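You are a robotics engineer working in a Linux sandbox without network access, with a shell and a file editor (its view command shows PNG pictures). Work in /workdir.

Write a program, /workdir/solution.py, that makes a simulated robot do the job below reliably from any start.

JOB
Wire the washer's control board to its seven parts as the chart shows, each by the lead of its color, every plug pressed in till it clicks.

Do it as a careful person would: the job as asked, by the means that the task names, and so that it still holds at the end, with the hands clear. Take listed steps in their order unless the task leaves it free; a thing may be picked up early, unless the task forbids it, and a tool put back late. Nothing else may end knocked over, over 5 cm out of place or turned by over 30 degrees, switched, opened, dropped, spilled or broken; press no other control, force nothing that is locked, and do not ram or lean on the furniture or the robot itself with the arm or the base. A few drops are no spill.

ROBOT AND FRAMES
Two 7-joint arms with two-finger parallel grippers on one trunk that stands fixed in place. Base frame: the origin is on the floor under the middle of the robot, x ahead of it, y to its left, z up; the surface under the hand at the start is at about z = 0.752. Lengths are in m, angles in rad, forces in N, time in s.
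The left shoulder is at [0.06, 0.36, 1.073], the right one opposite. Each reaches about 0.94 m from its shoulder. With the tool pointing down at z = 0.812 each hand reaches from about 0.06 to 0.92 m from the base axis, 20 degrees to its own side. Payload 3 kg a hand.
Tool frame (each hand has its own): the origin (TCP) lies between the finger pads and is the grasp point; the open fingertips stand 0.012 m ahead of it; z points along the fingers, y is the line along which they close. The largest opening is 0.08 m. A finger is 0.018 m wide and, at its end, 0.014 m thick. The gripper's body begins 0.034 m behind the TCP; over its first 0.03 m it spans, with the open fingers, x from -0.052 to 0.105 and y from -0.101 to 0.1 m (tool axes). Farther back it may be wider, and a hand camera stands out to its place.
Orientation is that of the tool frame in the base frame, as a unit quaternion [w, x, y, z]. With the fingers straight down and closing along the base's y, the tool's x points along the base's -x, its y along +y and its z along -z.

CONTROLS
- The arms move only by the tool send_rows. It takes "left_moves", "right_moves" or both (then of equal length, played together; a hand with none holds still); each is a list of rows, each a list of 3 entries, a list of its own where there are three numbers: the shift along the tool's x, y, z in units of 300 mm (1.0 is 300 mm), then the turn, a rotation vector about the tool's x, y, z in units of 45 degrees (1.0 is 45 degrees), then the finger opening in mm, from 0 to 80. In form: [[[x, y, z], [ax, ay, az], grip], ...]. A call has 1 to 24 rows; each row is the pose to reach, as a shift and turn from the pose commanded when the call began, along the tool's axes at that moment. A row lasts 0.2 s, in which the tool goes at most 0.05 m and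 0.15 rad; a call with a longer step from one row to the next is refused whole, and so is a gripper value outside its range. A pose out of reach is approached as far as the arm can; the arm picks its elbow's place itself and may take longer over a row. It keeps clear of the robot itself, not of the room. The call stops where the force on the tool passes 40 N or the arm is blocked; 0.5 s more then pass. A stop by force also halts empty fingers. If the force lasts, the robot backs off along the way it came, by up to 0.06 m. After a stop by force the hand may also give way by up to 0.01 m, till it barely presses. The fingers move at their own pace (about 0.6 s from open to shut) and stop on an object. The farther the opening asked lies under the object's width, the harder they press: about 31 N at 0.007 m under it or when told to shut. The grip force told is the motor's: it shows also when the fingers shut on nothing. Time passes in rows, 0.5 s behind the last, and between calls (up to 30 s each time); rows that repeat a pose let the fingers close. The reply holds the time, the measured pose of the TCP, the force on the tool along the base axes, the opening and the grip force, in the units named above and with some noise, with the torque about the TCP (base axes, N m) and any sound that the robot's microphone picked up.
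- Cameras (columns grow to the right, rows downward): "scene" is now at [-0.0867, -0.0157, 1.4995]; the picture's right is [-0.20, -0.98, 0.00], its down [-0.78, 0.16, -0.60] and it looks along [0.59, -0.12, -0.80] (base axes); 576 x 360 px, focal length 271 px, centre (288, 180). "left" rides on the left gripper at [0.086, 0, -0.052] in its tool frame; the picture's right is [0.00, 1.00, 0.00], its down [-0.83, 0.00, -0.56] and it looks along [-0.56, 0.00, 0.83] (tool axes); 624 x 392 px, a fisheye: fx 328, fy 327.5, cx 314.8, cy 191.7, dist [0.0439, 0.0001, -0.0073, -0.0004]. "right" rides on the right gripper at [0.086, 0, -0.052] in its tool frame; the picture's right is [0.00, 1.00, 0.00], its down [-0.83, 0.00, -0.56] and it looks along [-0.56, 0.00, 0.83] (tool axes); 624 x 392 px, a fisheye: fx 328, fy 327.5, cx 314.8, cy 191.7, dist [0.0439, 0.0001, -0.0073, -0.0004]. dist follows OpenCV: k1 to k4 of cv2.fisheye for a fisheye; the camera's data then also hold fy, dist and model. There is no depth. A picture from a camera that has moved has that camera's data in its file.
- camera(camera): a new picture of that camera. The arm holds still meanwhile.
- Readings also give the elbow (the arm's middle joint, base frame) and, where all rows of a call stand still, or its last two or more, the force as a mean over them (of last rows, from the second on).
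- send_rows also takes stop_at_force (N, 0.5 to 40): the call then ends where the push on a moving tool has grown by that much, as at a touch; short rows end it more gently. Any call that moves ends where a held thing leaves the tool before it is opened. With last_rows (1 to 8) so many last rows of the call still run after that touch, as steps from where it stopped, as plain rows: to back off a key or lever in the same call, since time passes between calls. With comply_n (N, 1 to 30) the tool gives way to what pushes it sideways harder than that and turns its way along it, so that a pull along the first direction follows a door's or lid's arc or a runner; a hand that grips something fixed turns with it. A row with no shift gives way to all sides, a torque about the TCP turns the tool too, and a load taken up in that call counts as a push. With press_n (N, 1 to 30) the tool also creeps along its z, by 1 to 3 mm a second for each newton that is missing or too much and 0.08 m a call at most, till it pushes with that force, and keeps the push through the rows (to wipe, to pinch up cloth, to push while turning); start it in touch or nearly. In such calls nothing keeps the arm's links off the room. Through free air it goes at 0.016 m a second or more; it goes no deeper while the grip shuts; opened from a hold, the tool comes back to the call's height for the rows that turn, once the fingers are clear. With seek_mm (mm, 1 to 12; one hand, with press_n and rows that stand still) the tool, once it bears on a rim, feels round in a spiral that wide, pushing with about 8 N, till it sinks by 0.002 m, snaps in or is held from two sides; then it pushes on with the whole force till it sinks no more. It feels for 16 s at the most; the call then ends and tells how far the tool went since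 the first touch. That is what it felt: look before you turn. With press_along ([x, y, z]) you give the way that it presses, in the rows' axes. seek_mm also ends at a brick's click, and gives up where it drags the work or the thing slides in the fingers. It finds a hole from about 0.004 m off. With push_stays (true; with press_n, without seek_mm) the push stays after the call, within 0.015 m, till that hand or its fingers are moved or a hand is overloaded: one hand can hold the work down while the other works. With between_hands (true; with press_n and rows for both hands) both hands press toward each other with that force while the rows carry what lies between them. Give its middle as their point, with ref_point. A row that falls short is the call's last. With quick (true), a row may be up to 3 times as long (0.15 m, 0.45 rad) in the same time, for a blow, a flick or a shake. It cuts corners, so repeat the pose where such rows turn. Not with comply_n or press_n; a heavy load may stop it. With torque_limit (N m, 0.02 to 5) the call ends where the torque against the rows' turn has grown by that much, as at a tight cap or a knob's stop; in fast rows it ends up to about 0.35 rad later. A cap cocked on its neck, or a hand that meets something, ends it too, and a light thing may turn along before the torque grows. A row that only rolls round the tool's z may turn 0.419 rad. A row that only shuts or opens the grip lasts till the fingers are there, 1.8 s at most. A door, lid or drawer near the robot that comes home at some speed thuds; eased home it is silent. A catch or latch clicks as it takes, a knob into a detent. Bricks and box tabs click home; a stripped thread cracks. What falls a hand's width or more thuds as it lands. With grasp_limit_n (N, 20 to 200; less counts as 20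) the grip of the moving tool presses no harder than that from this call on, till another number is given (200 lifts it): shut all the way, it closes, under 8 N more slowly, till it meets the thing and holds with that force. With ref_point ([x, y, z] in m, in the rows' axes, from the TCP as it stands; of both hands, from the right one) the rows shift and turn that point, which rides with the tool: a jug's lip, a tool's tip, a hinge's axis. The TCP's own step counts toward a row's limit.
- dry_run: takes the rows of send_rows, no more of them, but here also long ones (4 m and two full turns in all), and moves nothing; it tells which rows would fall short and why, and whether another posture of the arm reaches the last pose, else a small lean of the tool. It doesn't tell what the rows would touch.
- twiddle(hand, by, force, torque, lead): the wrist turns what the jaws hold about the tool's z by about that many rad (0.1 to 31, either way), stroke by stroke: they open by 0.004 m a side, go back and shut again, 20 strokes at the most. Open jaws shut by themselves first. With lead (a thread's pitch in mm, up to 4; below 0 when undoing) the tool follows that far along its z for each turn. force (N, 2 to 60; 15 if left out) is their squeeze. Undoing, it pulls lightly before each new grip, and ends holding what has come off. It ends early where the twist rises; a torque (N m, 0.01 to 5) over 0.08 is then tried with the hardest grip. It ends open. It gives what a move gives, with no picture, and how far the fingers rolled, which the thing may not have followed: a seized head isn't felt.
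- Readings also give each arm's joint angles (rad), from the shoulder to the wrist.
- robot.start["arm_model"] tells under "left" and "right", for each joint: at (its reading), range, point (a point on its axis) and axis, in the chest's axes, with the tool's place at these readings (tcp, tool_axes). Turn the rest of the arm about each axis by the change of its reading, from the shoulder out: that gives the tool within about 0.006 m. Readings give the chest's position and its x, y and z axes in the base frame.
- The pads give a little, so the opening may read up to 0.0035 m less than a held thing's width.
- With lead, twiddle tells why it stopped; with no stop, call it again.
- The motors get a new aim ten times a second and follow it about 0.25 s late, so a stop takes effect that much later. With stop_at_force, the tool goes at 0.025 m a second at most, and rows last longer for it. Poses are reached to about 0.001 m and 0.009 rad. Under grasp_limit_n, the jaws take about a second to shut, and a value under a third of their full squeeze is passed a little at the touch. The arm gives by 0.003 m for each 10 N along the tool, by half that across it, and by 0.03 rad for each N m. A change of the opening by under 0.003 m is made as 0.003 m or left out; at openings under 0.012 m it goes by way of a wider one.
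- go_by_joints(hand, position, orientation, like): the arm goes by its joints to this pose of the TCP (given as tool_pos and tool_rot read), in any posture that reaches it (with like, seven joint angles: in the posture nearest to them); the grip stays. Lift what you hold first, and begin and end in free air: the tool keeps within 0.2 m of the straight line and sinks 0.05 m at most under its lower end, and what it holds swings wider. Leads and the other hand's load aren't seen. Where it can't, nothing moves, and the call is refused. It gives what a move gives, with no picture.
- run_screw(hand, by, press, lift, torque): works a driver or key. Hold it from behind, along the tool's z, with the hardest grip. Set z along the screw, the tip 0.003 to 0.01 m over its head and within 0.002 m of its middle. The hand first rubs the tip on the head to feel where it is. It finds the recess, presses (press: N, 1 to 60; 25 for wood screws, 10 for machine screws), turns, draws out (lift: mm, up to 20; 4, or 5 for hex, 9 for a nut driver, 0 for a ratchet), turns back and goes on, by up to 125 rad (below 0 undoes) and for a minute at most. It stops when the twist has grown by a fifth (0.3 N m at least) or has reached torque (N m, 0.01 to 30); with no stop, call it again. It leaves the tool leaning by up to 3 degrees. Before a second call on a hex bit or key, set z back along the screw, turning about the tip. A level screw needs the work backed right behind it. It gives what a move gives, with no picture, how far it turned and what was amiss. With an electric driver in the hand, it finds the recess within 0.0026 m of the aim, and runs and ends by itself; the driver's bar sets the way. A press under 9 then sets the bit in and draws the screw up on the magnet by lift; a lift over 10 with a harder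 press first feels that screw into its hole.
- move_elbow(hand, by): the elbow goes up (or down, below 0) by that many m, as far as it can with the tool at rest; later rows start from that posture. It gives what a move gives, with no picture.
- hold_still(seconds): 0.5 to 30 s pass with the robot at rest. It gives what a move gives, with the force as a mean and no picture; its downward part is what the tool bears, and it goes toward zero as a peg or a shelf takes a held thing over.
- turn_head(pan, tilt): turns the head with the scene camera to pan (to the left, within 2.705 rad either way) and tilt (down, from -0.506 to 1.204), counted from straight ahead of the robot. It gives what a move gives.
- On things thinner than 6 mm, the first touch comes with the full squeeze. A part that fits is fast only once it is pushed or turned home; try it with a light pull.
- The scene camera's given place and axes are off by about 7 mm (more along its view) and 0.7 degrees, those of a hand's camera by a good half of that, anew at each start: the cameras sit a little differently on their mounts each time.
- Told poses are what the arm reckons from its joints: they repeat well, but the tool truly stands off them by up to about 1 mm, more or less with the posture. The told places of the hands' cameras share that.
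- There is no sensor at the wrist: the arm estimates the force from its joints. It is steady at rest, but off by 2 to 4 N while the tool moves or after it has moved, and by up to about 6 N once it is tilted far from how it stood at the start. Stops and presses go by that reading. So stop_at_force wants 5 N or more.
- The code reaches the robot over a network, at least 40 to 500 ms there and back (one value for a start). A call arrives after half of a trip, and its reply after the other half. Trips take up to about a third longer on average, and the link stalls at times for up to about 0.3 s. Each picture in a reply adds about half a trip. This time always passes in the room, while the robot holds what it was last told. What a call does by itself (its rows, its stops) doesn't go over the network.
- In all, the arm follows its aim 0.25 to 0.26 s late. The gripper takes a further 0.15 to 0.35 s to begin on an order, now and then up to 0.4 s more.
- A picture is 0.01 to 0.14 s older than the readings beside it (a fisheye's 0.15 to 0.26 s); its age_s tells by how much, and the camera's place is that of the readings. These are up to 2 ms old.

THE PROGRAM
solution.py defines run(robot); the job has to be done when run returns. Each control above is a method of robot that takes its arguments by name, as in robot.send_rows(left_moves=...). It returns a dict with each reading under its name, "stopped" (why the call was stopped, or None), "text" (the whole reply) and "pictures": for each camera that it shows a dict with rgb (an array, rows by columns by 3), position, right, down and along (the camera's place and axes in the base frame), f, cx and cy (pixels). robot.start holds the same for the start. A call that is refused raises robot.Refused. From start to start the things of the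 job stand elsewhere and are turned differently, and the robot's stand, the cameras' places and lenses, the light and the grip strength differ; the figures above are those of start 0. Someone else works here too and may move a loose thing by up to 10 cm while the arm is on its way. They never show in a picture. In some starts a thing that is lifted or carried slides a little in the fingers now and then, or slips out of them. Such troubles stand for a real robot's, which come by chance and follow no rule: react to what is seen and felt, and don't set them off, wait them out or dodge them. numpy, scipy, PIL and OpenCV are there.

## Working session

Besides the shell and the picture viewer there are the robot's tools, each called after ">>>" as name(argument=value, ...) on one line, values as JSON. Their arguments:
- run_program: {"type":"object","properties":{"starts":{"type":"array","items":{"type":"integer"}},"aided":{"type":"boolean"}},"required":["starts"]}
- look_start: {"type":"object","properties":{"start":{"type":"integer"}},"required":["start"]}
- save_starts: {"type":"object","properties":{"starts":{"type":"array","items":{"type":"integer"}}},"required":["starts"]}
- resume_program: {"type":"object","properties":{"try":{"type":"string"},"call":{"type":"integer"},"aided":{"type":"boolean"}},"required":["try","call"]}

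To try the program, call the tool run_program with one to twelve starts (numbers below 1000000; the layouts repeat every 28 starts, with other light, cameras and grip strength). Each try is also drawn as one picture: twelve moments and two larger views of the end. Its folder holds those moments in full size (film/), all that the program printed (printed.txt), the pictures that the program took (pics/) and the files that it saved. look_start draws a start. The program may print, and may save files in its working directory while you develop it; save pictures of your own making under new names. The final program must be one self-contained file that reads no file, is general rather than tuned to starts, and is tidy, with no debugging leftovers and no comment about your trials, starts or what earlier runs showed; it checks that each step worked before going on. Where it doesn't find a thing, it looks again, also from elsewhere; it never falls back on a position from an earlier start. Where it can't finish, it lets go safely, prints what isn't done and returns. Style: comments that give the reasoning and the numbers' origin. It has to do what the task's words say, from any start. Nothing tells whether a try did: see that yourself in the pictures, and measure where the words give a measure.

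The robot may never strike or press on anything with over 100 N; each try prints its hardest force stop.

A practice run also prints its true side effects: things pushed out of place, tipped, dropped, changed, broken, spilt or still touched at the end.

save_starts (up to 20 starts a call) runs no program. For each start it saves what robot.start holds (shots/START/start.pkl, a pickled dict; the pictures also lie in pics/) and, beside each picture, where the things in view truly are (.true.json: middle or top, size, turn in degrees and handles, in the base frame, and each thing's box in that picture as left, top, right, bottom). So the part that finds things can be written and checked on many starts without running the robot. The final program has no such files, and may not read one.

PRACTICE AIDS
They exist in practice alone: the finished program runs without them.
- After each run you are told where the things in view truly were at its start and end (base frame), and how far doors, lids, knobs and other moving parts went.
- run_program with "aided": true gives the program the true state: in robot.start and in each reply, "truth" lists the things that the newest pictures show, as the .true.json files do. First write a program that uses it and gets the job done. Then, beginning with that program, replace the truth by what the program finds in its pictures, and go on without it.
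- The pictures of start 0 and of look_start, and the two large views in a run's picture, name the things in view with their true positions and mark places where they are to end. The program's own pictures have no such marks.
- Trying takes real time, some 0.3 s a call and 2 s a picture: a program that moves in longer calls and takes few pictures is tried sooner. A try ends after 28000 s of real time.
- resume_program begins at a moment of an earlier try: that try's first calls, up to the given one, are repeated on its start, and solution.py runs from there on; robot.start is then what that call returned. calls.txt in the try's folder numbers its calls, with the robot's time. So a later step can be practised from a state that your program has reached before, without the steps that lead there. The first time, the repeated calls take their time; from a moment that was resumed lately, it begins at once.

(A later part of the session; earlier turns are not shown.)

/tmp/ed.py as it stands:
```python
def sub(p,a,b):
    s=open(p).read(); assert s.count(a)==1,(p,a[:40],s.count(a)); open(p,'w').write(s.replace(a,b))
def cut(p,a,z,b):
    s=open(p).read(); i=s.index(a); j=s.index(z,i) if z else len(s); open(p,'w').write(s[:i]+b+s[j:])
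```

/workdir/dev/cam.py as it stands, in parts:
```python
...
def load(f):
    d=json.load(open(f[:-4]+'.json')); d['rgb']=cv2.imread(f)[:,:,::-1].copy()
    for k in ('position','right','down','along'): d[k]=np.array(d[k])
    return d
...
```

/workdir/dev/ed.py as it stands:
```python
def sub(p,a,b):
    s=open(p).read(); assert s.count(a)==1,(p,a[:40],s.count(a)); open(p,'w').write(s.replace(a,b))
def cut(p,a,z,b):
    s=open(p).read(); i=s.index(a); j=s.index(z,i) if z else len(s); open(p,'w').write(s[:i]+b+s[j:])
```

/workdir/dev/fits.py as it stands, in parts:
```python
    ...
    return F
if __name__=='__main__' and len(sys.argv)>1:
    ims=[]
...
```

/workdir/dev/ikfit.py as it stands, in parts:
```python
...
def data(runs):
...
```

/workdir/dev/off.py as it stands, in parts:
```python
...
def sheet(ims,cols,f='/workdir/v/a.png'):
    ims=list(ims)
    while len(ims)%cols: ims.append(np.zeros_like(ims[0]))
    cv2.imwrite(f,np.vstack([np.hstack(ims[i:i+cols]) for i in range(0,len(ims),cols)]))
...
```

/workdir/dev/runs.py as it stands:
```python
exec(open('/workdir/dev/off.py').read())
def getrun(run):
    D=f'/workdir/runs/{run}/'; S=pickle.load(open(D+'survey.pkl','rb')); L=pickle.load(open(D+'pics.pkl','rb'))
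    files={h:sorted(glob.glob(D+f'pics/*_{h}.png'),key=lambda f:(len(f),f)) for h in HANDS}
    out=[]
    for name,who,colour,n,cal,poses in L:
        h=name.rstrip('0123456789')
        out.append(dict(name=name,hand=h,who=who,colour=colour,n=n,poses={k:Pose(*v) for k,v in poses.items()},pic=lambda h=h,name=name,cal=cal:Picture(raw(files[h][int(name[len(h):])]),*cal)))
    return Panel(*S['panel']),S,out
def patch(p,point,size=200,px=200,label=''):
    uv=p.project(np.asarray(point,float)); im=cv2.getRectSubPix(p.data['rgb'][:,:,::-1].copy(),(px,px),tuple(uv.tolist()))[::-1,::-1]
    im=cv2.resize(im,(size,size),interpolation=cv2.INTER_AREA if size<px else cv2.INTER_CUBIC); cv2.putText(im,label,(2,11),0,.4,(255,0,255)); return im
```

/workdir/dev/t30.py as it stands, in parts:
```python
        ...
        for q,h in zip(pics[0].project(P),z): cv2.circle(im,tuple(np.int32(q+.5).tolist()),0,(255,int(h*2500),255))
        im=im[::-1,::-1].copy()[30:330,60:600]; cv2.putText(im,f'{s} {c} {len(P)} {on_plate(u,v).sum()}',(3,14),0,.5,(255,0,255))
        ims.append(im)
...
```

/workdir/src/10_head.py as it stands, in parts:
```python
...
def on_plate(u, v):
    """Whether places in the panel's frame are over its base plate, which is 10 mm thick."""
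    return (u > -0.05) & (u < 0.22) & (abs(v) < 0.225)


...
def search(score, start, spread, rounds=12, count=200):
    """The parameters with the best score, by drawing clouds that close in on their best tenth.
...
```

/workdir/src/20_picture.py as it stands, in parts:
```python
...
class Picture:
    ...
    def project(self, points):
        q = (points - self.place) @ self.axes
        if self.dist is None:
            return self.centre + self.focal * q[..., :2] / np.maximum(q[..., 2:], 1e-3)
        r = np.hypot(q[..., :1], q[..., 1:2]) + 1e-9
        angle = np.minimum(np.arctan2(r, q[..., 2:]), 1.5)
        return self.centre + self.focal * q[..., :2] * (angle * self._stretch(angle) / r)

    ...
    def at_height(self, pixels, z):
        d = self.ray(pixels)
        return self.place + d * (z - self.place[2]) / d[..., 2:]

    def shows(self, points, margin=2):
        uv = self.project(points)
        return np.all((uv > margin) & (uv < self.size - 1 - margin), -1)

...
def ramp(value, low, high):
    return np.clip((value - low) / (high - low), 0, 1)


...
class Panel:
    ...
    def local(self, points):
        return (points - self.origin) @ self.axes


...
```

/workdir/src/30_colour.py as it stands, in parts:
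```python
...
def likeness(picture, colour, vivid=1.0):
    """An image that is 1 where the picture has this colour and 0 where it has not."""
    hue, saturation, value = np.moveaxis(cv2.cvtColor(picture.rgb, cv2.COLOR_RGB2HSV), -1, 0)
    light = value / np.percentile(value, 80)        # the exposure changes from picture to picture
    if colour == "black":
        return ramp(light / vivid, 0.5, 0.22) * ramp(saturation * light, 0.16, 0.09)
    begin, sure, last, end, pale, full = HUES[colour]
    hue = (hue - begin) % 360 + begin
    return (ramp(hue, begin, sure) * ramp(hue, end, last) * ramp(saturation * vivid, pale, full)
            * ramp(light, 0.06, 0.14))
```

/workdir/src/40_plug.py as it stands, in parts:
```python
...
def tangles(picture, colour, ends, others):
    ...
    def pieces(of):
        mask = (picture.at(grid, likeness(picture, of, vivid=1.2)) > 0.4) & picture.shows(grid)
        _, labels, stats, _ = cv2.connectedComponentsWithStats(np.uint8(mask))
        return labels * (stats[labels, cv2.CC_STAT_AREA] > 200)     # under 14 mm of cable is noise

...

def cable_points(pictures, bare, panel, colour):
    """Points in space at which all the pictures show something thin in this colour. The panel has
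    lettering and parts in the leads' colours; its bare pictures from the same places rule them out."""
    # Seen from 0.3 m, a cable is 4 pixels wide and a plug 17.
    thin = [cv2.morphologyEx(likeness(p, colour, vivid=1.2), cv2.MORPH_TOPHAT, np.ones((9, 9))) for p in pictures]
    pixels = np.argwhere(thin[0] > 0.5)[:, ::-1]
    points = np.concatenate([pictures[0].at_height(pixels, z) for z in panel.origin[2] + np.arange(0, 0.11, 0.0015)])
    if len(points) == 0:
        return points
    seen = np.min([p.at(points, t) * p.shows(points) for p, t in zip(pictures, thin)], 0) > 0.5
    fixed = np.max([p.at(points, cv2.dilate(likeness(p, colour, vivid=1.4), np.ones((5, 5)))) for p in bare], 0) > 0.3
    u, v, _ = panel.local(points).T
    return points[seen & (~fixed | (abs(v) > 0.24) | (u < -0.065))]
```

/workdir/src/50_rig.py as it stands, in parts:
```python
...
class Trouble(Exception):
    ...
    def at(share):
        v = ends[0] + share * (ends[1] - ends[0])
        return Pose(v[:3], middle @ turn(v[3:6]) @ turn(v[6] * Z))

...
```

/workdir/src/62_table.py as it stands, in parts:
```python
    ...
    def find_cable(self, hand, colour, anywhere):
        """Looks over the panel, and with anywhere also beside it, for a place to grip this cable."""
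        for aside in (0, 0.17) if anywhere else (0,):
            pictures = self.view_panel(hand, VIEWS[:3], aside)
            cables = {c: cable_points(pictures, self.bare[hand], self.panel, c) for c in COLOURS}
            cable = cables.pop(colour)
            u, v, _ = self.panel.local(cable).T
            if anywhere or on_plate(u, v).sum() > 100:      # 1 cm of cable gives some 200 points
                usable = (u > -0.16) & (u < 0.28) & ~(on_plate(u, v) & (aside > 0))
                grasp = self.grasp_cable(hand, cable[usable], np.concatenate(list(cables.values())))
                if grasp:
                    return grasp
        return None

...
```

```bash
cd /workdir; ls runs | grep 027; for d in runs/027_start*; do echo "== ${d##*start} descents $(grep -c DESCENTS $d/log.txt) fetch $(grep -c ' fetch ' $d/log.txt)  GOT $(grep GOT $d/log.txt | awk '{printf "%s %s, ",$4,$5}')"; grep TROUBLE $d/log.txt | grep -v "in pick" | sed -e 's/.*TROUBLE in //' -e 's/row [0-9]*//' | cut -c1-70 | sort | uniq -c | sort -rn; done
```

```text
027_start10
027_start100
027_start106
027_start4
027_start5
027_start80
027_start9
027_start99
== 10 descents 14 fetch 24  GOT purple 3, blue 2, orange 3, green 3, yellow 2, black 2, red 5, 
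     12 take : something lies in the fingers' way
      3 fetch : the cable was missed
      2 fetch : something lies in the fingers' way
      1 take : the plug is no longer where it was
      1 fetch : the cable does not come freely
== 100 descents 12 fetch 30  GOT blue 1, red 3, purple 3, green 2, orange 3, yellow 6, yellow 8, 
     19 let_hang : the left hand fell short by 0.018 m and 0.04 rad
     12 take : something lies in the fingers' way
      7 step_back : the left hand fell short by 0.018 m and 0.04 rad
      6 let_hang : the left hand fell short by 0.018 m and 0.05 rad
      6 let_hang : the left hand fell short by 0.017 m and 0.04 rad
      4 fetch : the cable was missed
      3 take : the plug is no longer where it was
      3 let_hang : the left hand fell short by 0.017 m and 0.05 rad
      2 step_back : the left hand fell short by 0.018 m and 0.05 rad
      2 let_hang : the left hand fell short by 0.019 m and 0.05 rad
      2 insert : the plug did not click
      1 step_back : the left hand fell short by 0.017 m and 0.05 rad
      1 step_back : the left hand fell short by 0.017 m and 0.04 rad
      1 let_hang : the left hand fell short by 0.021 m and 0.05 rad
      1 let_hang : the left hand fell short by 0.020 m and 0.05 rad
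      1 let_hang : the left hand fell short by 0.019 m and 0.04 rad
      1 let_hang : the left hand fell short by 0.018 m and 0.03 rad
== 106 descents 14 fetch 25  GOT green 2, purple 3, red 4, blue 2, yellow 4, orange 6, black 2, 
     13 take : something lies in the fingers' way
      4 fetch : something lies in the fingers' way
      1 take : the plug is no longer where it was
      1 take : the left hand fell short by 0.022 m and 1.12 rad
== 4 descents 14 fetch 45  GOT green 1, yellow 1, yellow 2, purple 3, orange 3, blue 3, red 4, black 18, 
     26 take : something lies in the fingers' way
      8 fetch : something lies in the fingers' way
      3 catch : the hanging plug cannot be reached
      2 insert : the plug did not click
      2 fetch : the cable was missed
== 5 descents 14 fetch 42  GOT green 1, yellow 3, blue 3, red 4, black 1, purple 5, orange 10, 
     20 take : something lies in the fingers' way
     15 fetch : something lies in the fingers' way
      4 insert : the plug did not click
      1 fetch : the cable was missed
== 80 descents 14 fetch 25  GOT orange 1, red 3, purple 3, blue 4, black 1, yellow 6, green 12, 
     22 take : something lies in the fingers' way
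      2 fetch : the cable was missed
      1 take : the fingers did not close on the plug alone
== 9 descents 12 fetch 59  GOT yellow 1, blue 3, red 3, red 4, orange 5, purple 6, green 7, 
     18 take : something lies in the fingers' way
      9 fetch : something lies in the fingers' way
      6 fetch : the cable was missed
      5 straighten : the nose was missed
      2 fetch : the cable does not come freely
      1 take : the plug is no longer where it was
      1 insert : the plug did not click
== 99 descents 14 fetch 30  GOT purple 3, red 3, yellow 3, green 3, yellow 5, blue 3, orange 4, black 1, 
     12 take : something lies in the fingers' way
      5 catch : no plug hangs there
      3 fetch : the cable was missed
      3 fetch : something lies in the fingers' way
      2 insert : the plug did not click
      1 take : the plug is no longer where it was
      1 take : the fingers did not close on the plug alone
      1 lay_down : stopped in  (left hand): the held thing left the tool; the 
      1 fetch : stopped in  (left hand): the held thing left the tool; the com
```

```bash
cd /workdir && python3 - <<'E'
import pickle,glob
for d in sorted(glob.glob('runs/027_start*')):
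    Q=pickle.load(open(d+'/calls.pkl','rb'))
    for q in Q:
        if q['stopped'] and 'limit' in q['stopped']: print(d[14:],q['n'],q['who'][:4],q['stopped'][10:85],{k:v for k,v in q['k'].items() if 'moves' not in k})
E
```

```text
10 247 ['play', 'lower', 'fetch', 'retrieve']  row 9 (left hand): the force on the tool passed its limit at 40 N (the rea {'stop_at_force': 6}
10 1224 ['play', 'insert', 'advance', 'wire']  row 4 (left hand): the force on the tool passed its limit at 40 N (the rea {'stop_at_force': 6}
10 1242 ['play', 'lower', 'insert', 'advance']  row 7 (left hand): the force on the tool passed its limit at 40 N (the rea {'stop_at_force': 6}
100 682 ['play', 'lower', 'fetch', 'retrieve']  row 9 (right hand): the force on the tool passed its limit at 40 N (the re {'stop_at_force': 6}
100 942 ['play', 'insert', 'advance', 'wire']  row 4 (left hand): the force on the tool passed its limit at 40 N (the rea {'stop_at_force': 6}
100 944 ['play', 'insert', 'advance', 'wire']  row 4 (left hand): the force on the tool passed its limit at 40 N (the rea {'stop_at_force': 6}
4 579 ['play', 'lower', 'fetch', 'retrieve']  row 8 (left hand): the force on the tool passed its limit at 64 N (the rea {'stop_at_force': 6}
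4 1347 ['play', 'lower', 'fetch', 'retrieve']  row 8 (right hand): the force on the tool passed its limit at 40 N (the re {'stop_at_force': 6}
4 1498 ['play', 'insert', 'advance', 'wire']  row 4 (left hand): the force on the tool passed its limit at 40 N (the rea {'stop_at_force': 6}
4 2108 ['play', 'lower', 'take', 'pick']  row 4 (right hand): the force on the tool passed its limit at 40 N (the re {'stop_at_force': 8}
5 1459 ['play', 'view', 'look_down', 'lying_near']  row 9 (left hand): the force on the tool passed its limit at 48 N (the rea {}
80 327 ['play', 'lower', 'take', 'pick']  row 4 (left hand): the force on the tool passed its limit at 40 N (the rea {'stop_at_force': 8}
80 394 ['play', 'lower', 'fetch', 'retrieve']  row 8 (left hand): the force on the tool passed its limit at 74 N (the rea {'stop_at_force': 6}
80 2184 ['play', 'insert', 'advance', 'wire']  row 4 (right hand): the force on the tool passed its limit at 40 N (the re {'stop_at_force': 6}
9 768 ['play', 'lower', 'fetch', 'retrieve']  row 7 (right hand): the force on the tool passed its limit at 40 N (the re {'stop_at_force': 6}
9 1342 ['play', 'lower', 'fetch', 'retrieve']  row 7 (right hand): the force on the tool passed its limit at 40 N (the re {'stop_at_force': 6}
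9 1643 ['play', 'lower', 'fetch', 'retrieve']  row 7 (right hand): the force on the tool passed its limit at 40 N (the re {'stop_at_force': 6}
9 1664 ['play', 'lower', 'fetch', 'retrieve']  row 9 (right hand): the force on the tool passed its limit at 40 N (the re {'stop_at_force': 6}
```

```bash
cd /workdir && python3 - <<'E'
import re,glob
rows=[]
for d in sorted(glob.glob('runs/027_start*')):
    L=open(d+'/log.txt').read().split('\n'); col=None
    for i,l in enumerate(L):
        m=re.search(r' fetch (\w+) (\w+)',l)
        if m and 'TROUBLE' not in l: col=m[2]
        m=re.search(r'#(\d+) +cable (\d+) \d+ \(array\(\[(.*?)\]\), array\(\[.*?\]\), array\(\[(.*?)\]',l)
        if m:
            p=[float(x) for x in m[3].split(',')]; t=float(m[4].split(',')[2]); miss=None; res=None
            for k in L[i+1:i+40]:
                mm=re.search(r'miss \[(.*?)\]',k)
                if mm: miss=float(mm[1].split()[2])
                if 'shut' in k: res=k.split()[-1]; break
                if 'TROUBLE' in k: res='way'; break
            rows.append((round(p[2]*1000,1),d[14:],m[1],col,'tilt' if t>-.99 else '',round(p[2]*1000+(miss or 0),1),res))
rows.sort()
print(len(rows))
for k in range(0,len(rows),3): print(' | '.join(' '.join(str(x) for x in r).ljust(40) for r in rows[k:k+3]))
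E
```

```text
129
5.0 4 1344 orange  13.0 2.2              | 5.7 5 949 orange tilt 31.0 way           | 6.3 9 1979 green tilt 15.0 2.1          
6.5 106 1796 black tilt 30.0 way         | 6.8 100 627 red tilt 14.2 2.0            | 6.9 10 329 green  11.9 1.5              
7.2 99 1060 blue  14.3 2.4               | 7.3 9 1422 black  28.5 way               | 7.3 9 834 red  12.3 2.5                 
7.4 9 1403 black  28.5 way               | 7.6 99 532 purple  14.3 2.2              | 7.6 99 951 yellow  14.2 1.9             
7.7 80 391 blue tilt 14.3 1.8            | 7.8 5 780 red  12.9 1.4                  | 7.9 10 570 purple tilt 13.4 1.5         
7.9 100 1093 green tilt 14.4 2.6         | 7.9 106 624 purple  12.3 1.9             | 7.9 99 1034 blue  17.7 2.7              
7.9 99 481 red  14.2 2.4                 | 8.0 10 241 orange  11.8 1.5              | 8.0 100 384 orange  12.3 2.2            
8.0 4 925 red tilt 28.4 way              | 8.1 10 934 green  14.6 2.1               | 8.2 106 1362 orange  12.4 2.4           
8.2 106 943 orange  12.4 1.9             | 8.2 5 615 blue  12.6 1.4                 | 8.2 99 889 orange  14.3 2.4             
8.5 4 1303 orange  28.9 way              | 8.7 5 976 orange  28.4 way               | 8.7 80 580 red tilt 14.7 2.2            
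8.7 9 396 blue  13.1 2.7                 | 8.8 5 989 orange tilt 29.8 way           | 9.0 4 570 blue tilt 14.8 1.6            
9.4 10 1034 black tilt 16.2 1.5          | 9.4 10 787 red tilt 13.6 1.1             | 9.5 10 869 yellow  27.6 way             
9.5 10 888 yellow  9.5 1.7               | 9.5 4 1220 red tilt 30.8 way             | 9.5 5 1175 orange tilt 29.9 way         
9.5 5 1476 orange tilt 29.5 way          | 9.6 106 1028 blue tilt 14.2 1.9          | 9.7 106 1773 black tilt 29.9 way        
9.7 80 1102 black tilt 17.2 2.2          | 9.7 80 1632 yellow  15.8 2.9             | 9.8 99 462 red tilt 31.8 way            
10.0 5 1104 black tilt 15.2 2.4          | 10.0 5 2028 orange  28.6 way             | 10.1 9 467 orange  13.0 2.5             
10.2 5 1188 orange tilt 29.7 way         | 10.2 99 1143 black  16.9 1.9             | 10.4 5 921 red  19.5 1.9                
10.5 5 1162 orange tilt 30.1 way         | 10.5 5 1417 orange  28.5 way             | 10.6 100 679 purple tilt 13.8 2.2       
10.7 106 1840 black tilt 30.0 way        | 10.8 80 970 yellow tilt 14.3 2.2         | 10.9 80 1316 yellow tilt 14.1 2.2       
11.2 10 991 blue tilt 14.6 1.9           | 11.2 106 979 yellow tilt 14.3 2.2        | 11.2 4 1239 red  28.6 way               
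11.3 10 497 red  27.6 way                | 11.5 106 1870 black  11.5 2.4            | 11.6 100 1060 yellow  11.6 2.2          
12.0 9 1660 purple tilt 14.6 2.5         | 12.1 5 1494 orange  28.4 way             | 12.2 5 2013 orange tilt 29.4 way        
12.3 100 1008 orange  12.3 2.2           | 12.3 5 436 yellow  12.3 2.1              | 12.9 10 828 orange tilt 13.7 1.9        
12.9 4 989 purple  16.2 2.2              | 12.9 5 1010 orange tilt 30.3 way         | 13.0 106 1809 black tilt 30.1 way       
13.9 5 828 purple tilt 13.9 1.8          | 14.0 4 1256 red tilt 29.1 way            | 14.0 99 870 orange tilt 32.1 way        
14.2 4 938 red  28.9 way                 | 14.4 4 1385 blue tilt 14.4 1.9           | 14.4 5 1391 orange  28.4 way            
14.4 5 1404 orange tilt 30.3 way         | 14.4 80 778 purple tilt 14.4 1.4         | 14.7 4 624 orange tilt 14.7 1.9         
14.9 4 1919 black  29.0 way              | 15.1 4 953 red  29.0 way                 | 15.1 99 308 blue  17.4 2.6              
15.4 9 1325 purple tilt 30.5 way         | 15.9 106 560 red tilt 15.9 2.2           | 15.9 5 2048 orange tilt 30.2 way        
16.0 9 1310 purple  28.5 way             | 16.2 106 398 orange tilt 16.2 2.2        | 16.2 9 764 purple  28.6 way             
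16.4 9 783 purple  28.7 way              | 16.6 9 1338 purple  28.7 way             | 16.6 9 796 purple  28.6 way             
16.7 99 987 green tilt 16.7 2.0          | 17.4 9 1639 purple  29.0 way             | 17.6 100 436 yellow tilt 17.6 0.0       
17.8 100 477 yellow  17.8 0.0            | 20.0 10 481 red tilt 29.1 0.0            | 20.1 99 932 yellow tilt 32.0 way        
20.7 100 458 yellow tilt 20.7 0.0        | 20.7 5 1507 orange tilt 29.2 0.0         | 22.0 10 515 red  27.5 0.0               
22.1 9 1383 black  28.7 0.0              | 22.4 10 222 orange  22.4 0.0             | 24.0 9 2359 black tilt 27.1 2.3         
24.5 106 1247 yellow  28.1 2.4           | 25.1 4 1282 orange  28.9 0.0             | 25.5 80 1052 blue tilt 25.5 2.5         
25.6 5 1071 purple  25.6 2.6             | 25.9 80 1543 yellow tilt 39.0 2.2        | 29.7 9 1261 green  29.7 0.0             
29.8 10 962 blue  34.1 2.3               | 30.5 100 1041 yellow tilt 30.5 0.0       | 32.1 4 1323 orange tilt 32.1 0.0        
35.0 99 1118 black  35.0 0.0             | 36.9 100 1495 yellow tilt 36.9 2.4       | 37.5 80 1020 green tilt 37.5 0.0        
38.5 99 1105 black  38.5 0.0             | 39.3 100 1702 yellow  39.3 2.2           | 47.2 99 1849 orange tilt 47.2 1.9       
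52.2 5 1038 blue  52.2 1.9               | 57.3 9 1281 green  57.3 0.0              | 63.9 9 1187 orange tilt 63.9 0.0        
65.5 9 2345 black tilt 65.5 0.0          | 66.3 80 1295 yellow tilt 66.3 0.0        | 69.3 99 1830 orange  69.3 0.0           
71.5 99 1183 yellow tilt 71.5 2.4        | 74.6 9 1212 orange tilt 74.6 0.0         | 109.3 9 1160 orange tilt 109.3 2.3      
```

```bash
cd /workdir && grep -B8 -A1 "#1459 " runs/027_start5/log.txt | sed -e 's/  */ /g' | cut -c1-220 | head -14; echo; grep -m1 -B4 "TROUBLE in let_hang" runs/027_start100/log.txt | sed -e 's/  */ /g' | cut -c1-220; python3 - <<'E'
import pickle,numpy as np
np.set_printoptions(precision=2,suppress=True,linewidth=200)
Q=pickle.load(open('runs/027_start5/calls.pkl','rb'))
for q in Q:
    if 1454<q['n']<1461: print(q['n'],q['who'][:4],q['p0']['left'][0],q['p0']['left'][1][:,2],q['q1']['left'],q['elbow']['left'],q['p0']['right'][0])
Q=pickle.load(open('runs/027_start100/calls.pkl','rb')); n=0
for q in Q:
    if 'let_hang' in q['who'] and n<5: n+=1; print(q['n'],q['who'][:3],q['p0']['left'][0],q['q1']['left'],q['p0']['right'][0],q['q1']['right'],[l for l in q['text'].split('\n') if 'short' in l])
E
```

```text
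2973.3 #1444 take left orange [0.4793 0.2841 4.955 ]
2981.2 #1447 fit take ['left139'] 0.67 start [0.4793 0.2841 4.955 ] -> [0.4783 0.2823 5.0009]
2986.8 #1450 send_rows ['l'] stopped: stopped in row 4 (left hand): TOUCH heard: None [-0. 2. 0.] [-1. 0. -1.] []
2986.8 #1450 play left miss [ 0.1 0.1 15.1] [ 0.001 -0.003 0.003]
2988.1 #1451 send_rows ['l'] stopped: stopped in row 2 (left hand): TOUCH heard: None [ 1. 2. -1.] [-1. 0. -1.] []
2988.1 #1451 play left miss [-0. -0. 15.1] [ 0.001 -0.003 0.003]
2989.8 #1452 TROUBLE in take : something lies in the fingers' way
2989.8 #1452 TROUBLE in pick : something lies in the fingers' way
3007.4 #1459 send_rows ['l'] stopped: stopped in row 9 (left hand): the force on the tool passed its limit at 48 N (the readings are from after the stop) heard: None [ 1. 9. -1.] [-1. 1. 0.] ['stops so far: 1, the hardes
3007.4 #1459 play left miss [-66.4 207. -9.7] [0.033 0.3 0.026] [1.2, 8.9, -0.9] [0.129, 0.492, 0.356, 1.969, -0.262, 0.773, 0.663] stopped in row 9 (left hand): the force on the tool passed i
3007.4 #1460 lying ('left', 0.0, 0.2) [(3.5, 'black', [0.68, -0.099, 9.166]), (4.34, 'orange', [0.48, 0.285, 4.984]), (4.97, 'orange', [0.508, 0.288, 4.807])]

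2843.9 #1603 let_hang left
2850.0 #1605 send_rows ['l', 'r'] stopped: None heard: None [ 0. -13. 29.] [ 1. 15. -32.] ['stops so far: 3, the hardest at 40 N']
2850.0 #1605 play left miss [-3. -8.9 17.1] [-0.044 -0.021 -0.014] [0.4, -12.7, 29.0] [0.297, 0.482, 0.644, 1.499, -0.288, 1.211, -0.611] the left hand fell short by 0.020 m and 0.05 rad
2850.0 #1605 play right miss [ -1.8 6.6 -14.7] [-0.002 0.02 0.009] [1.0, 15.0, -31.8] [-0.288, -0.267, 0.269, 1.941, 0.506, 1.504, -1.648] the left hand fell short by 0.020 m and 0.05 rad
2850.0 #1605 TROUBLE in let_hang : the left hand fell short by 0.020 m and 0.05 rad
1455 ['play', 'view', 'look_down', 'lying_near'] [0.42 0.46 1.12] [-0. -0. -1.] [-0.126, -0.145, 0.435, 2.176, 0.18, 1.52, 0.251] [0.0929, 0.329, 1.3961] [ 0.42 -0.46  1.12]
1457 ['play', 'view', 'look_down', 'lying_near'] [0.45 0.2  1.07] [-0.42  0.   -0.91] [-0.262, 0.19, 0.267, 2.264, -0.047, 1.131, 0.042] [0.199, 0.3749, 1.368] [ 0.42 -0.46  1.12]
1459 ['play', 'view', 'look_down', 'lying_near'] [0.5  0.36 0.9 ] [-0.42 -0.   -0.91] [0.129, 0.492, 0.356, 1.969, -0.262, 0.773, 0.663] [0.272, 0.3041, 1.3151] [ 0.42 -0.46  1.12]
1184 ['play', 'move', 'let_hang'] [0.54 0.14 1.26] [1.115, -0.204, -0.777, 2.157, -0.155, 1.134, -1.157] [0.55 0.11 0.96] [1.815, 0.323, -1.328, 1.927, 0.815, 1.051, -1.431] []
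1185 ['set_posture', 'play', 'move'] [0.55 0.21 1.1 ] [1.115, -0.204, -0.777, 2.155, -0.155, 1.134, -1.157] [0.54 0.03 1.1 ] [1.614, 0.187, -1.066, 1.943, 0.654, 0.963, -1.34] []
1186 ['set_posture', 'play', 'move'] [0.55 0.21 1.1 ] [1.115, -0.206, -0.777, 2.157, -0.157, 1.134, -1.157] [0.55 0.03 1.1 ] [1.567, 0.171, -1.012, 1.946, 0.635, 0.955, -1.328] []
1187 ['set_posture', 'play', 'move'] [0.55 0.21 1.1 ] [1.115, -0.204, -0.777, 2.155, -0.155, 1.134, -1.157] [0.55 0.03 1.1 ] [1.297, 0.12, -0.719, 1.955, 0.559, 0.922, -1.283] []
1188 ['set_posture', 'play', 'move'] [0.55 0.21 1.1 ] [1.115, -0.204, -0.777, 2.157, -0.157, 1.134, -1.157] [0.54 0.03 1.1 ] [1.077, 0.103, -0.487, 1.957, 0.522, 0.908, -1.26] []
```

```bash
cd /workdir && for s in 100 9 4; do echo == $s; grep -E "black" runs/027_start$s/log.txt | grep -E "lying|fetch|TWIN" | sed -e 's/  */ /g' | python3 -c "
import sys,re
for l in sys.stdin:
    if 'lying' in l: print(l[:l.index('[')], re.findall(r\"'black', (\[.*?\])\",l))
    else: print(l.strip())" | tail -22 | paste - - | cut -c1-200; done; python3 - <<'E'
import pickle
for s in (100,9,4):
    P=pickle.load(open(f'runs/027_start{s}/pics.pkl','rb'))
    print(s,[(p[0],p[3]) for p in P if p[0][0]=='r' and p[1] in('lying_near',)][-8:])
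E
```

```text
== 100
 829.5 #497 lying ('right', 0.08, -0.33)  ['[0.698, -0.37, 1.662]']	 871.4 #523 lying ('right', 0.08, -0.33)  ['[0.74, -0.366, 1.667]', '[0.698, -0.37, 1.663]']
 914.0 #549 lying ('right', 0.08, -0.33)  ['[0.698, -0.369, 1.657]', '[0.739, -0.365, 1.654]']	940.0 #565 TWINNED black
1965.4 #1116 fetch left black True	1993.4 #1131 fetch right black True
3389.8 #1889 lying ('right', 0.0, -0.2)  ['[0.743, -0.367, 4.884]']	3425.1 #1909 fetch right black True
3450.7 #1923 fetch left black True	3514.8 #1959 fetch left black True
3541.2 #1973 fetch right black True	3599.4 #2006 fetch right black True
3626.8 #2020 fetch left black True	3684.2 #2052 fetch left black True
3710.6 #2066 fetch right black True	3772.2 #2099 fetch right black True
3797.9 #2113 fetch left black True	
== 9
1185.4 #639 lying ('right', 0.08, -0.33)  ['[0.668, -0.402, 1.661]', '[0.709, -0.398, 1.66]']	1231.9 #665 lying ('right', 0.08, -0.33)  ['[0.667, -0.402, 1.665]', '[0.708, -0.398, 1.683]']
1279.2 #692 lying ('right', 0.08, -0.33)  ['[0.668, -0.402, 1.66]', '[0.709, -0.398, 1.679]']	1308.9 #708 TWINNED black
2605.9 #1368 fetch right black True	2650.3 #1391 fetch right black True
2688.1 #1410 fetch right black True	2732.1 #1430 fetch left black True
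3569.9 #1864 fetch right black True	3598.2 #1878 fetch left black True
4194.4 #2179 fetch left black True	4233.1 #2200 fetch right black True
4295.9 #2232 fetch left black True	4325.4 #2246 fetch right black True
4388.5 #2279 fetch left black True	4418.0 #2293 fetch right black True
4480.2 #2325 fetch right black True	4508.9 #2339 fetch left black True
4541.6 #2353 fetch left black True	4607.7 #2377 fetch left black True
== 4
3826.9 #2051 lying ('right', 0.15, -0.45)  ['[0.454, -0.291, 1.329]', '[0.474, -0.292, 1.568]']	3848.6 #2063 lying ('right', 0.15, -0.45)  ['[0.454, -0.292, 1.329]']
3869.0 #2073 fetch right black True	3900.4 #2090 lying ('right', 0.15, -0.45)  ['[0.454, -0.292, 1.33]', '[0.475, -0.292, 1.559]']
3923.4 #2102 lying ('right', 0.15, -0.45)  ['[0.454, -0.291, 1.337]']	3946.2 #2114 lying ('right', 0.15, -0.45)  ['[0.475, -0.292, 1.526]', '[0.454, -0.292, 1.334]']
3966.1 #2124 fetch right black True	4017.0 #2152 fetch left black True
4044.9 #2166 fetch right black True	4103.8 #2198 fetch right black True
4132.0 #2212 fetch left black True	4192.0 #2244 fetch left black True
4220.0 #2258 fetch right black True	4258.6 #2280 lying ('right', 0.15, -0.45)  ['[0.475, -0.292, 1.569]', '[0.454, -0.293, 1.34]']
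4279.8 #2292 lying ('right', 0.15, -0.45)  ['[0.449, -0.293, 1.406]']	4302.1 #2304 lying ('right', 0.15, -0.45)  ['[0.477, -0.292, 1.563]', '[0.45, -0.293, 1.377]']
4321.6 #2314 fetch right black True	4353.4 #2331 lying ('right', 0.15, -0.45)  ['[0.449, -0.293, 1.374]', '[0.477, -0.293, 1.538]']
4376.5 #2343 lying ('right', 0.15, -0.45)  ['[0.449, -0.293, 1.371]', '[0.48, -0.293, 1.525]']	4398.5 #2355 lying ('right', 0.15, -0.45)  ['[0.449, -0.293, 1.371]', '[0.482, -0.294, 1.529]']
4418.1 #2365 fetch right black True	4450.4 #2382 lying ('right', 0.15, -0.45)  ['[0.487, -0.295, 1.468]', '[0.45, -0.292, 1.365]']
100 [('right98', 1726), ('right100', 1753), ('right104', 1889), ('right106', 1896), ('right114', 1946), ('right122', 1993), ('right130', 2039), ('right138', 2086)]
9 [('right130', 1608), ('right132', 1620), ('right143', 1683), ('right147', 1820), ('right167', 2166), ('right175', 2219), ('right183', 2265), ('right191', 2312)]
4 [('right216', 2231), ('right224', 2280), ('right226', 2292), ('right228', 2304), ('right236', 2331), ('right238', 2343), ('right240', 2355), ('right248', 2382)]
```

```bash
cd /workdir && cat > dev/t33.py <<'E'
exec(open('/workdir/dev/runs.py').read())
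ims=[]
for s,n0 in ((100,2006),(9,2200),(4,2166)):
    panel,S,L=getrun(f'027_start{s}')
    F=[l for l in L if l['hand']=='right' and l['n']>n0][:6]
    for l in F[3:]:
        p=l['pic'](); like=likeness(p,'black',vivid=1.2); thin=cv2.morphologyEx(like,cv2.MORPH_TOPHAT,np.ones((9,9)))
        im=p.data['rgb'][:,:,::-1].copy(); im[thin>.5]=(255,0,255)
        ims.append(im[::-1,::-1][20:372,40:584].copy())
sheet(ims,3)
E
python3 dev/t33.py
```

```text
(no output)
```

View /workdir/v/a.png

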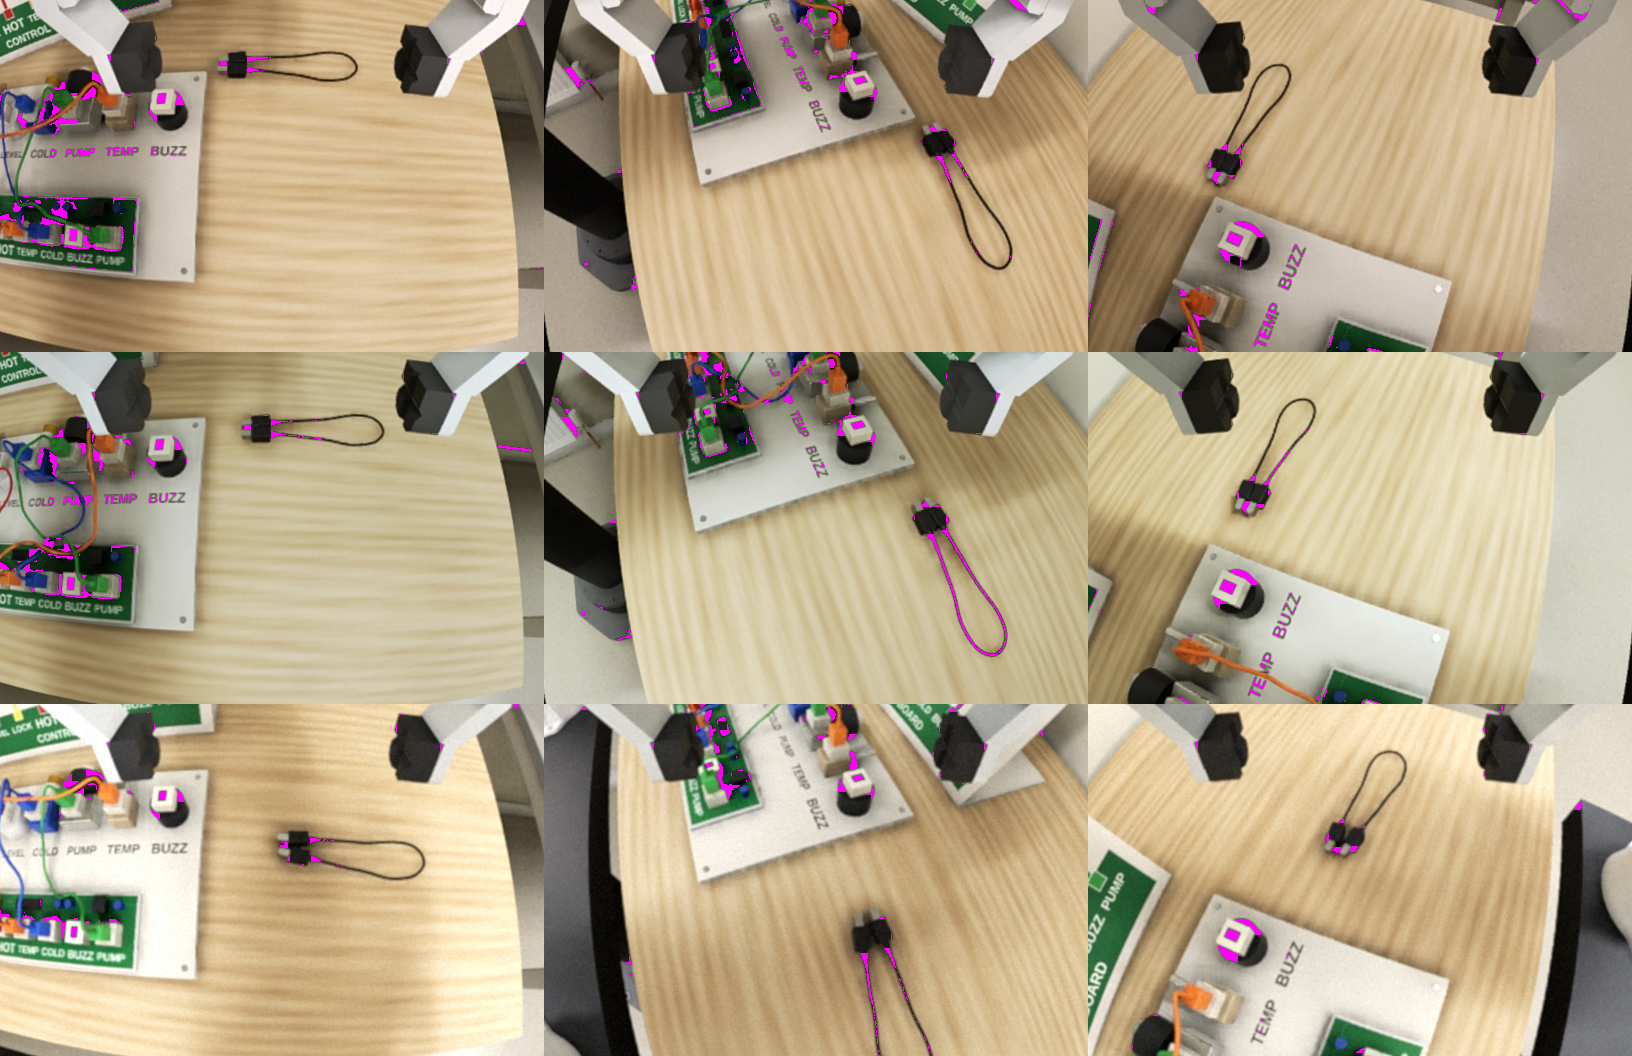

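```bash
cd /workdir && python3 - <<'E'
exec(open('dev/ed.py').read())
sub('src/30_colour.py','ramp(saturation * light, 0.16, 0.09)','ramp(saturation * light / vivid, 0.16, 0.09)')
sub('src/30_colour.py','''has this colour and 0 where it has not."""''','''has this colour and 0 where it has not. With a vivid
    over 1, paler shades count too."""''')
s=open('src/30_colour.py').read()
open('src/30_colour.py','w').write(s.rstrip('\n')+'''


def cable_likeness(picture, colour):
    """The lens blurs a thin cable into its ground, which pales black the most."""
    return likeness(picture, colour, vivid=1.7 if colour == "black" else 1.2)
''')
sub('src/40_plug.py','likeness(picture, of, vivid=1.2)','cable_likeness(picture, of)')
cut('src/40_plug.py','def cable_points',None,'''def strands(picture, colour):
    """An image that is 1 on cables of this colour, but not within a finger's breadth of their plugs.
    Seen from 0.3 m, a pixel is a millimetre: a cable is 4 wide and a plug 16."""
    like = cable_likeness(picture, colour)
    plugs = cv2.erode(likeness(picture, colour), np.ones((9, 9)))
    return cv2.morphologyEx(like, cv2.MORPH_TOPHAT, np.ones((9, 9))) * (cv2.dilate(plugs, np.ones((41, 41))) < 0.5)


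def cable_points(pictures, bare, panel, colour):
    """Points in space at which all the pictures show a cable of this colour. The panel has lettering
    and parts in the leads' colours; its bare pictures from the same places rule them out."""
    thin = [strands(picture, colour) for picture in pictures]
    pixels = np.argwhere(thin[0] > 0.5)[:, ::-1]
    points = np.concatenate([pictures[0].at_height(pixels, z) for z in panel.origin[2] + np.arange(0, 0.11, 0.0015)])
    if len(points) == 0:
        return points
    seen = np.min([p.at(points, t) * p.shows(points) for p, t in zip(pictures, thin)], 0) > 0.5
    fixed = np.max([p.at(points, cv2.dilate(cable_likeness(p, colour), np.ones((5, 5)))) for p in bare], 0) > 0.25
    u, v, _ = panel.local(points).T
    return points[seen & (~fixed | (abs(v) > 0.24) | (u < -0.065))]
''')
E
cat > dev/t34.py <<'E'
exec(open('/workdir/dev/runs.py').read())
def bare_of(L,h): 
    V=[l for l in L if l['hand']==h and l['who']=='view_panel']; return [l['pic']() for l in V[:3]],V[8:]
if __name__=='__main__':
  ims=[]
  for s,h,n0,k in eval(sys.argv[1]):
    panel,S,L=getrun(f'027_start{s}'); ref,V=bare_of(L,h)
    t=[l for l in V if l['n']>n0][3*k:3*k+3]; c=t[0]['colour']; pics=[l['pic']() for l in t]
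    P=cable_points(pics,ref,panel,c); u,v,z=panel.local(P).T
    im=pics[0].data['rgb'][:,:,::-1].copy(); im[strands(pics[0],c)>.5]=(255,255,0)
    if len(P):
      for q,hh in zip(pics[0].project(P),z): cv2.circle(im,tuple(np.int32(q+.5).tolist()),0,(255,int(hh*2500),255))
    im=im[::-1,::-1].copy()[30:340,60:590]; cv2.putText(im,f'{s} {c} {len(P)} {on_plate(u,v).sum()}',(3,300),0,.6,(0,0,255),2)
    ims.append(im)
  sheet(ims,3)
E
python3 dev/t34.py "[(100,'right',2006,1),(9,'right',2200,1),(4,'right',2166,1),(9,'right',2200,0),(5,'left',940,0),(5,'left',1384,0),(100,'left',428,0),(9,'right',757,0),(4,'right',918,0),(99,'right',1098,0),(9,'left',1180,0),(9,'left',2338,0)]"
```

```text
(no output)
```

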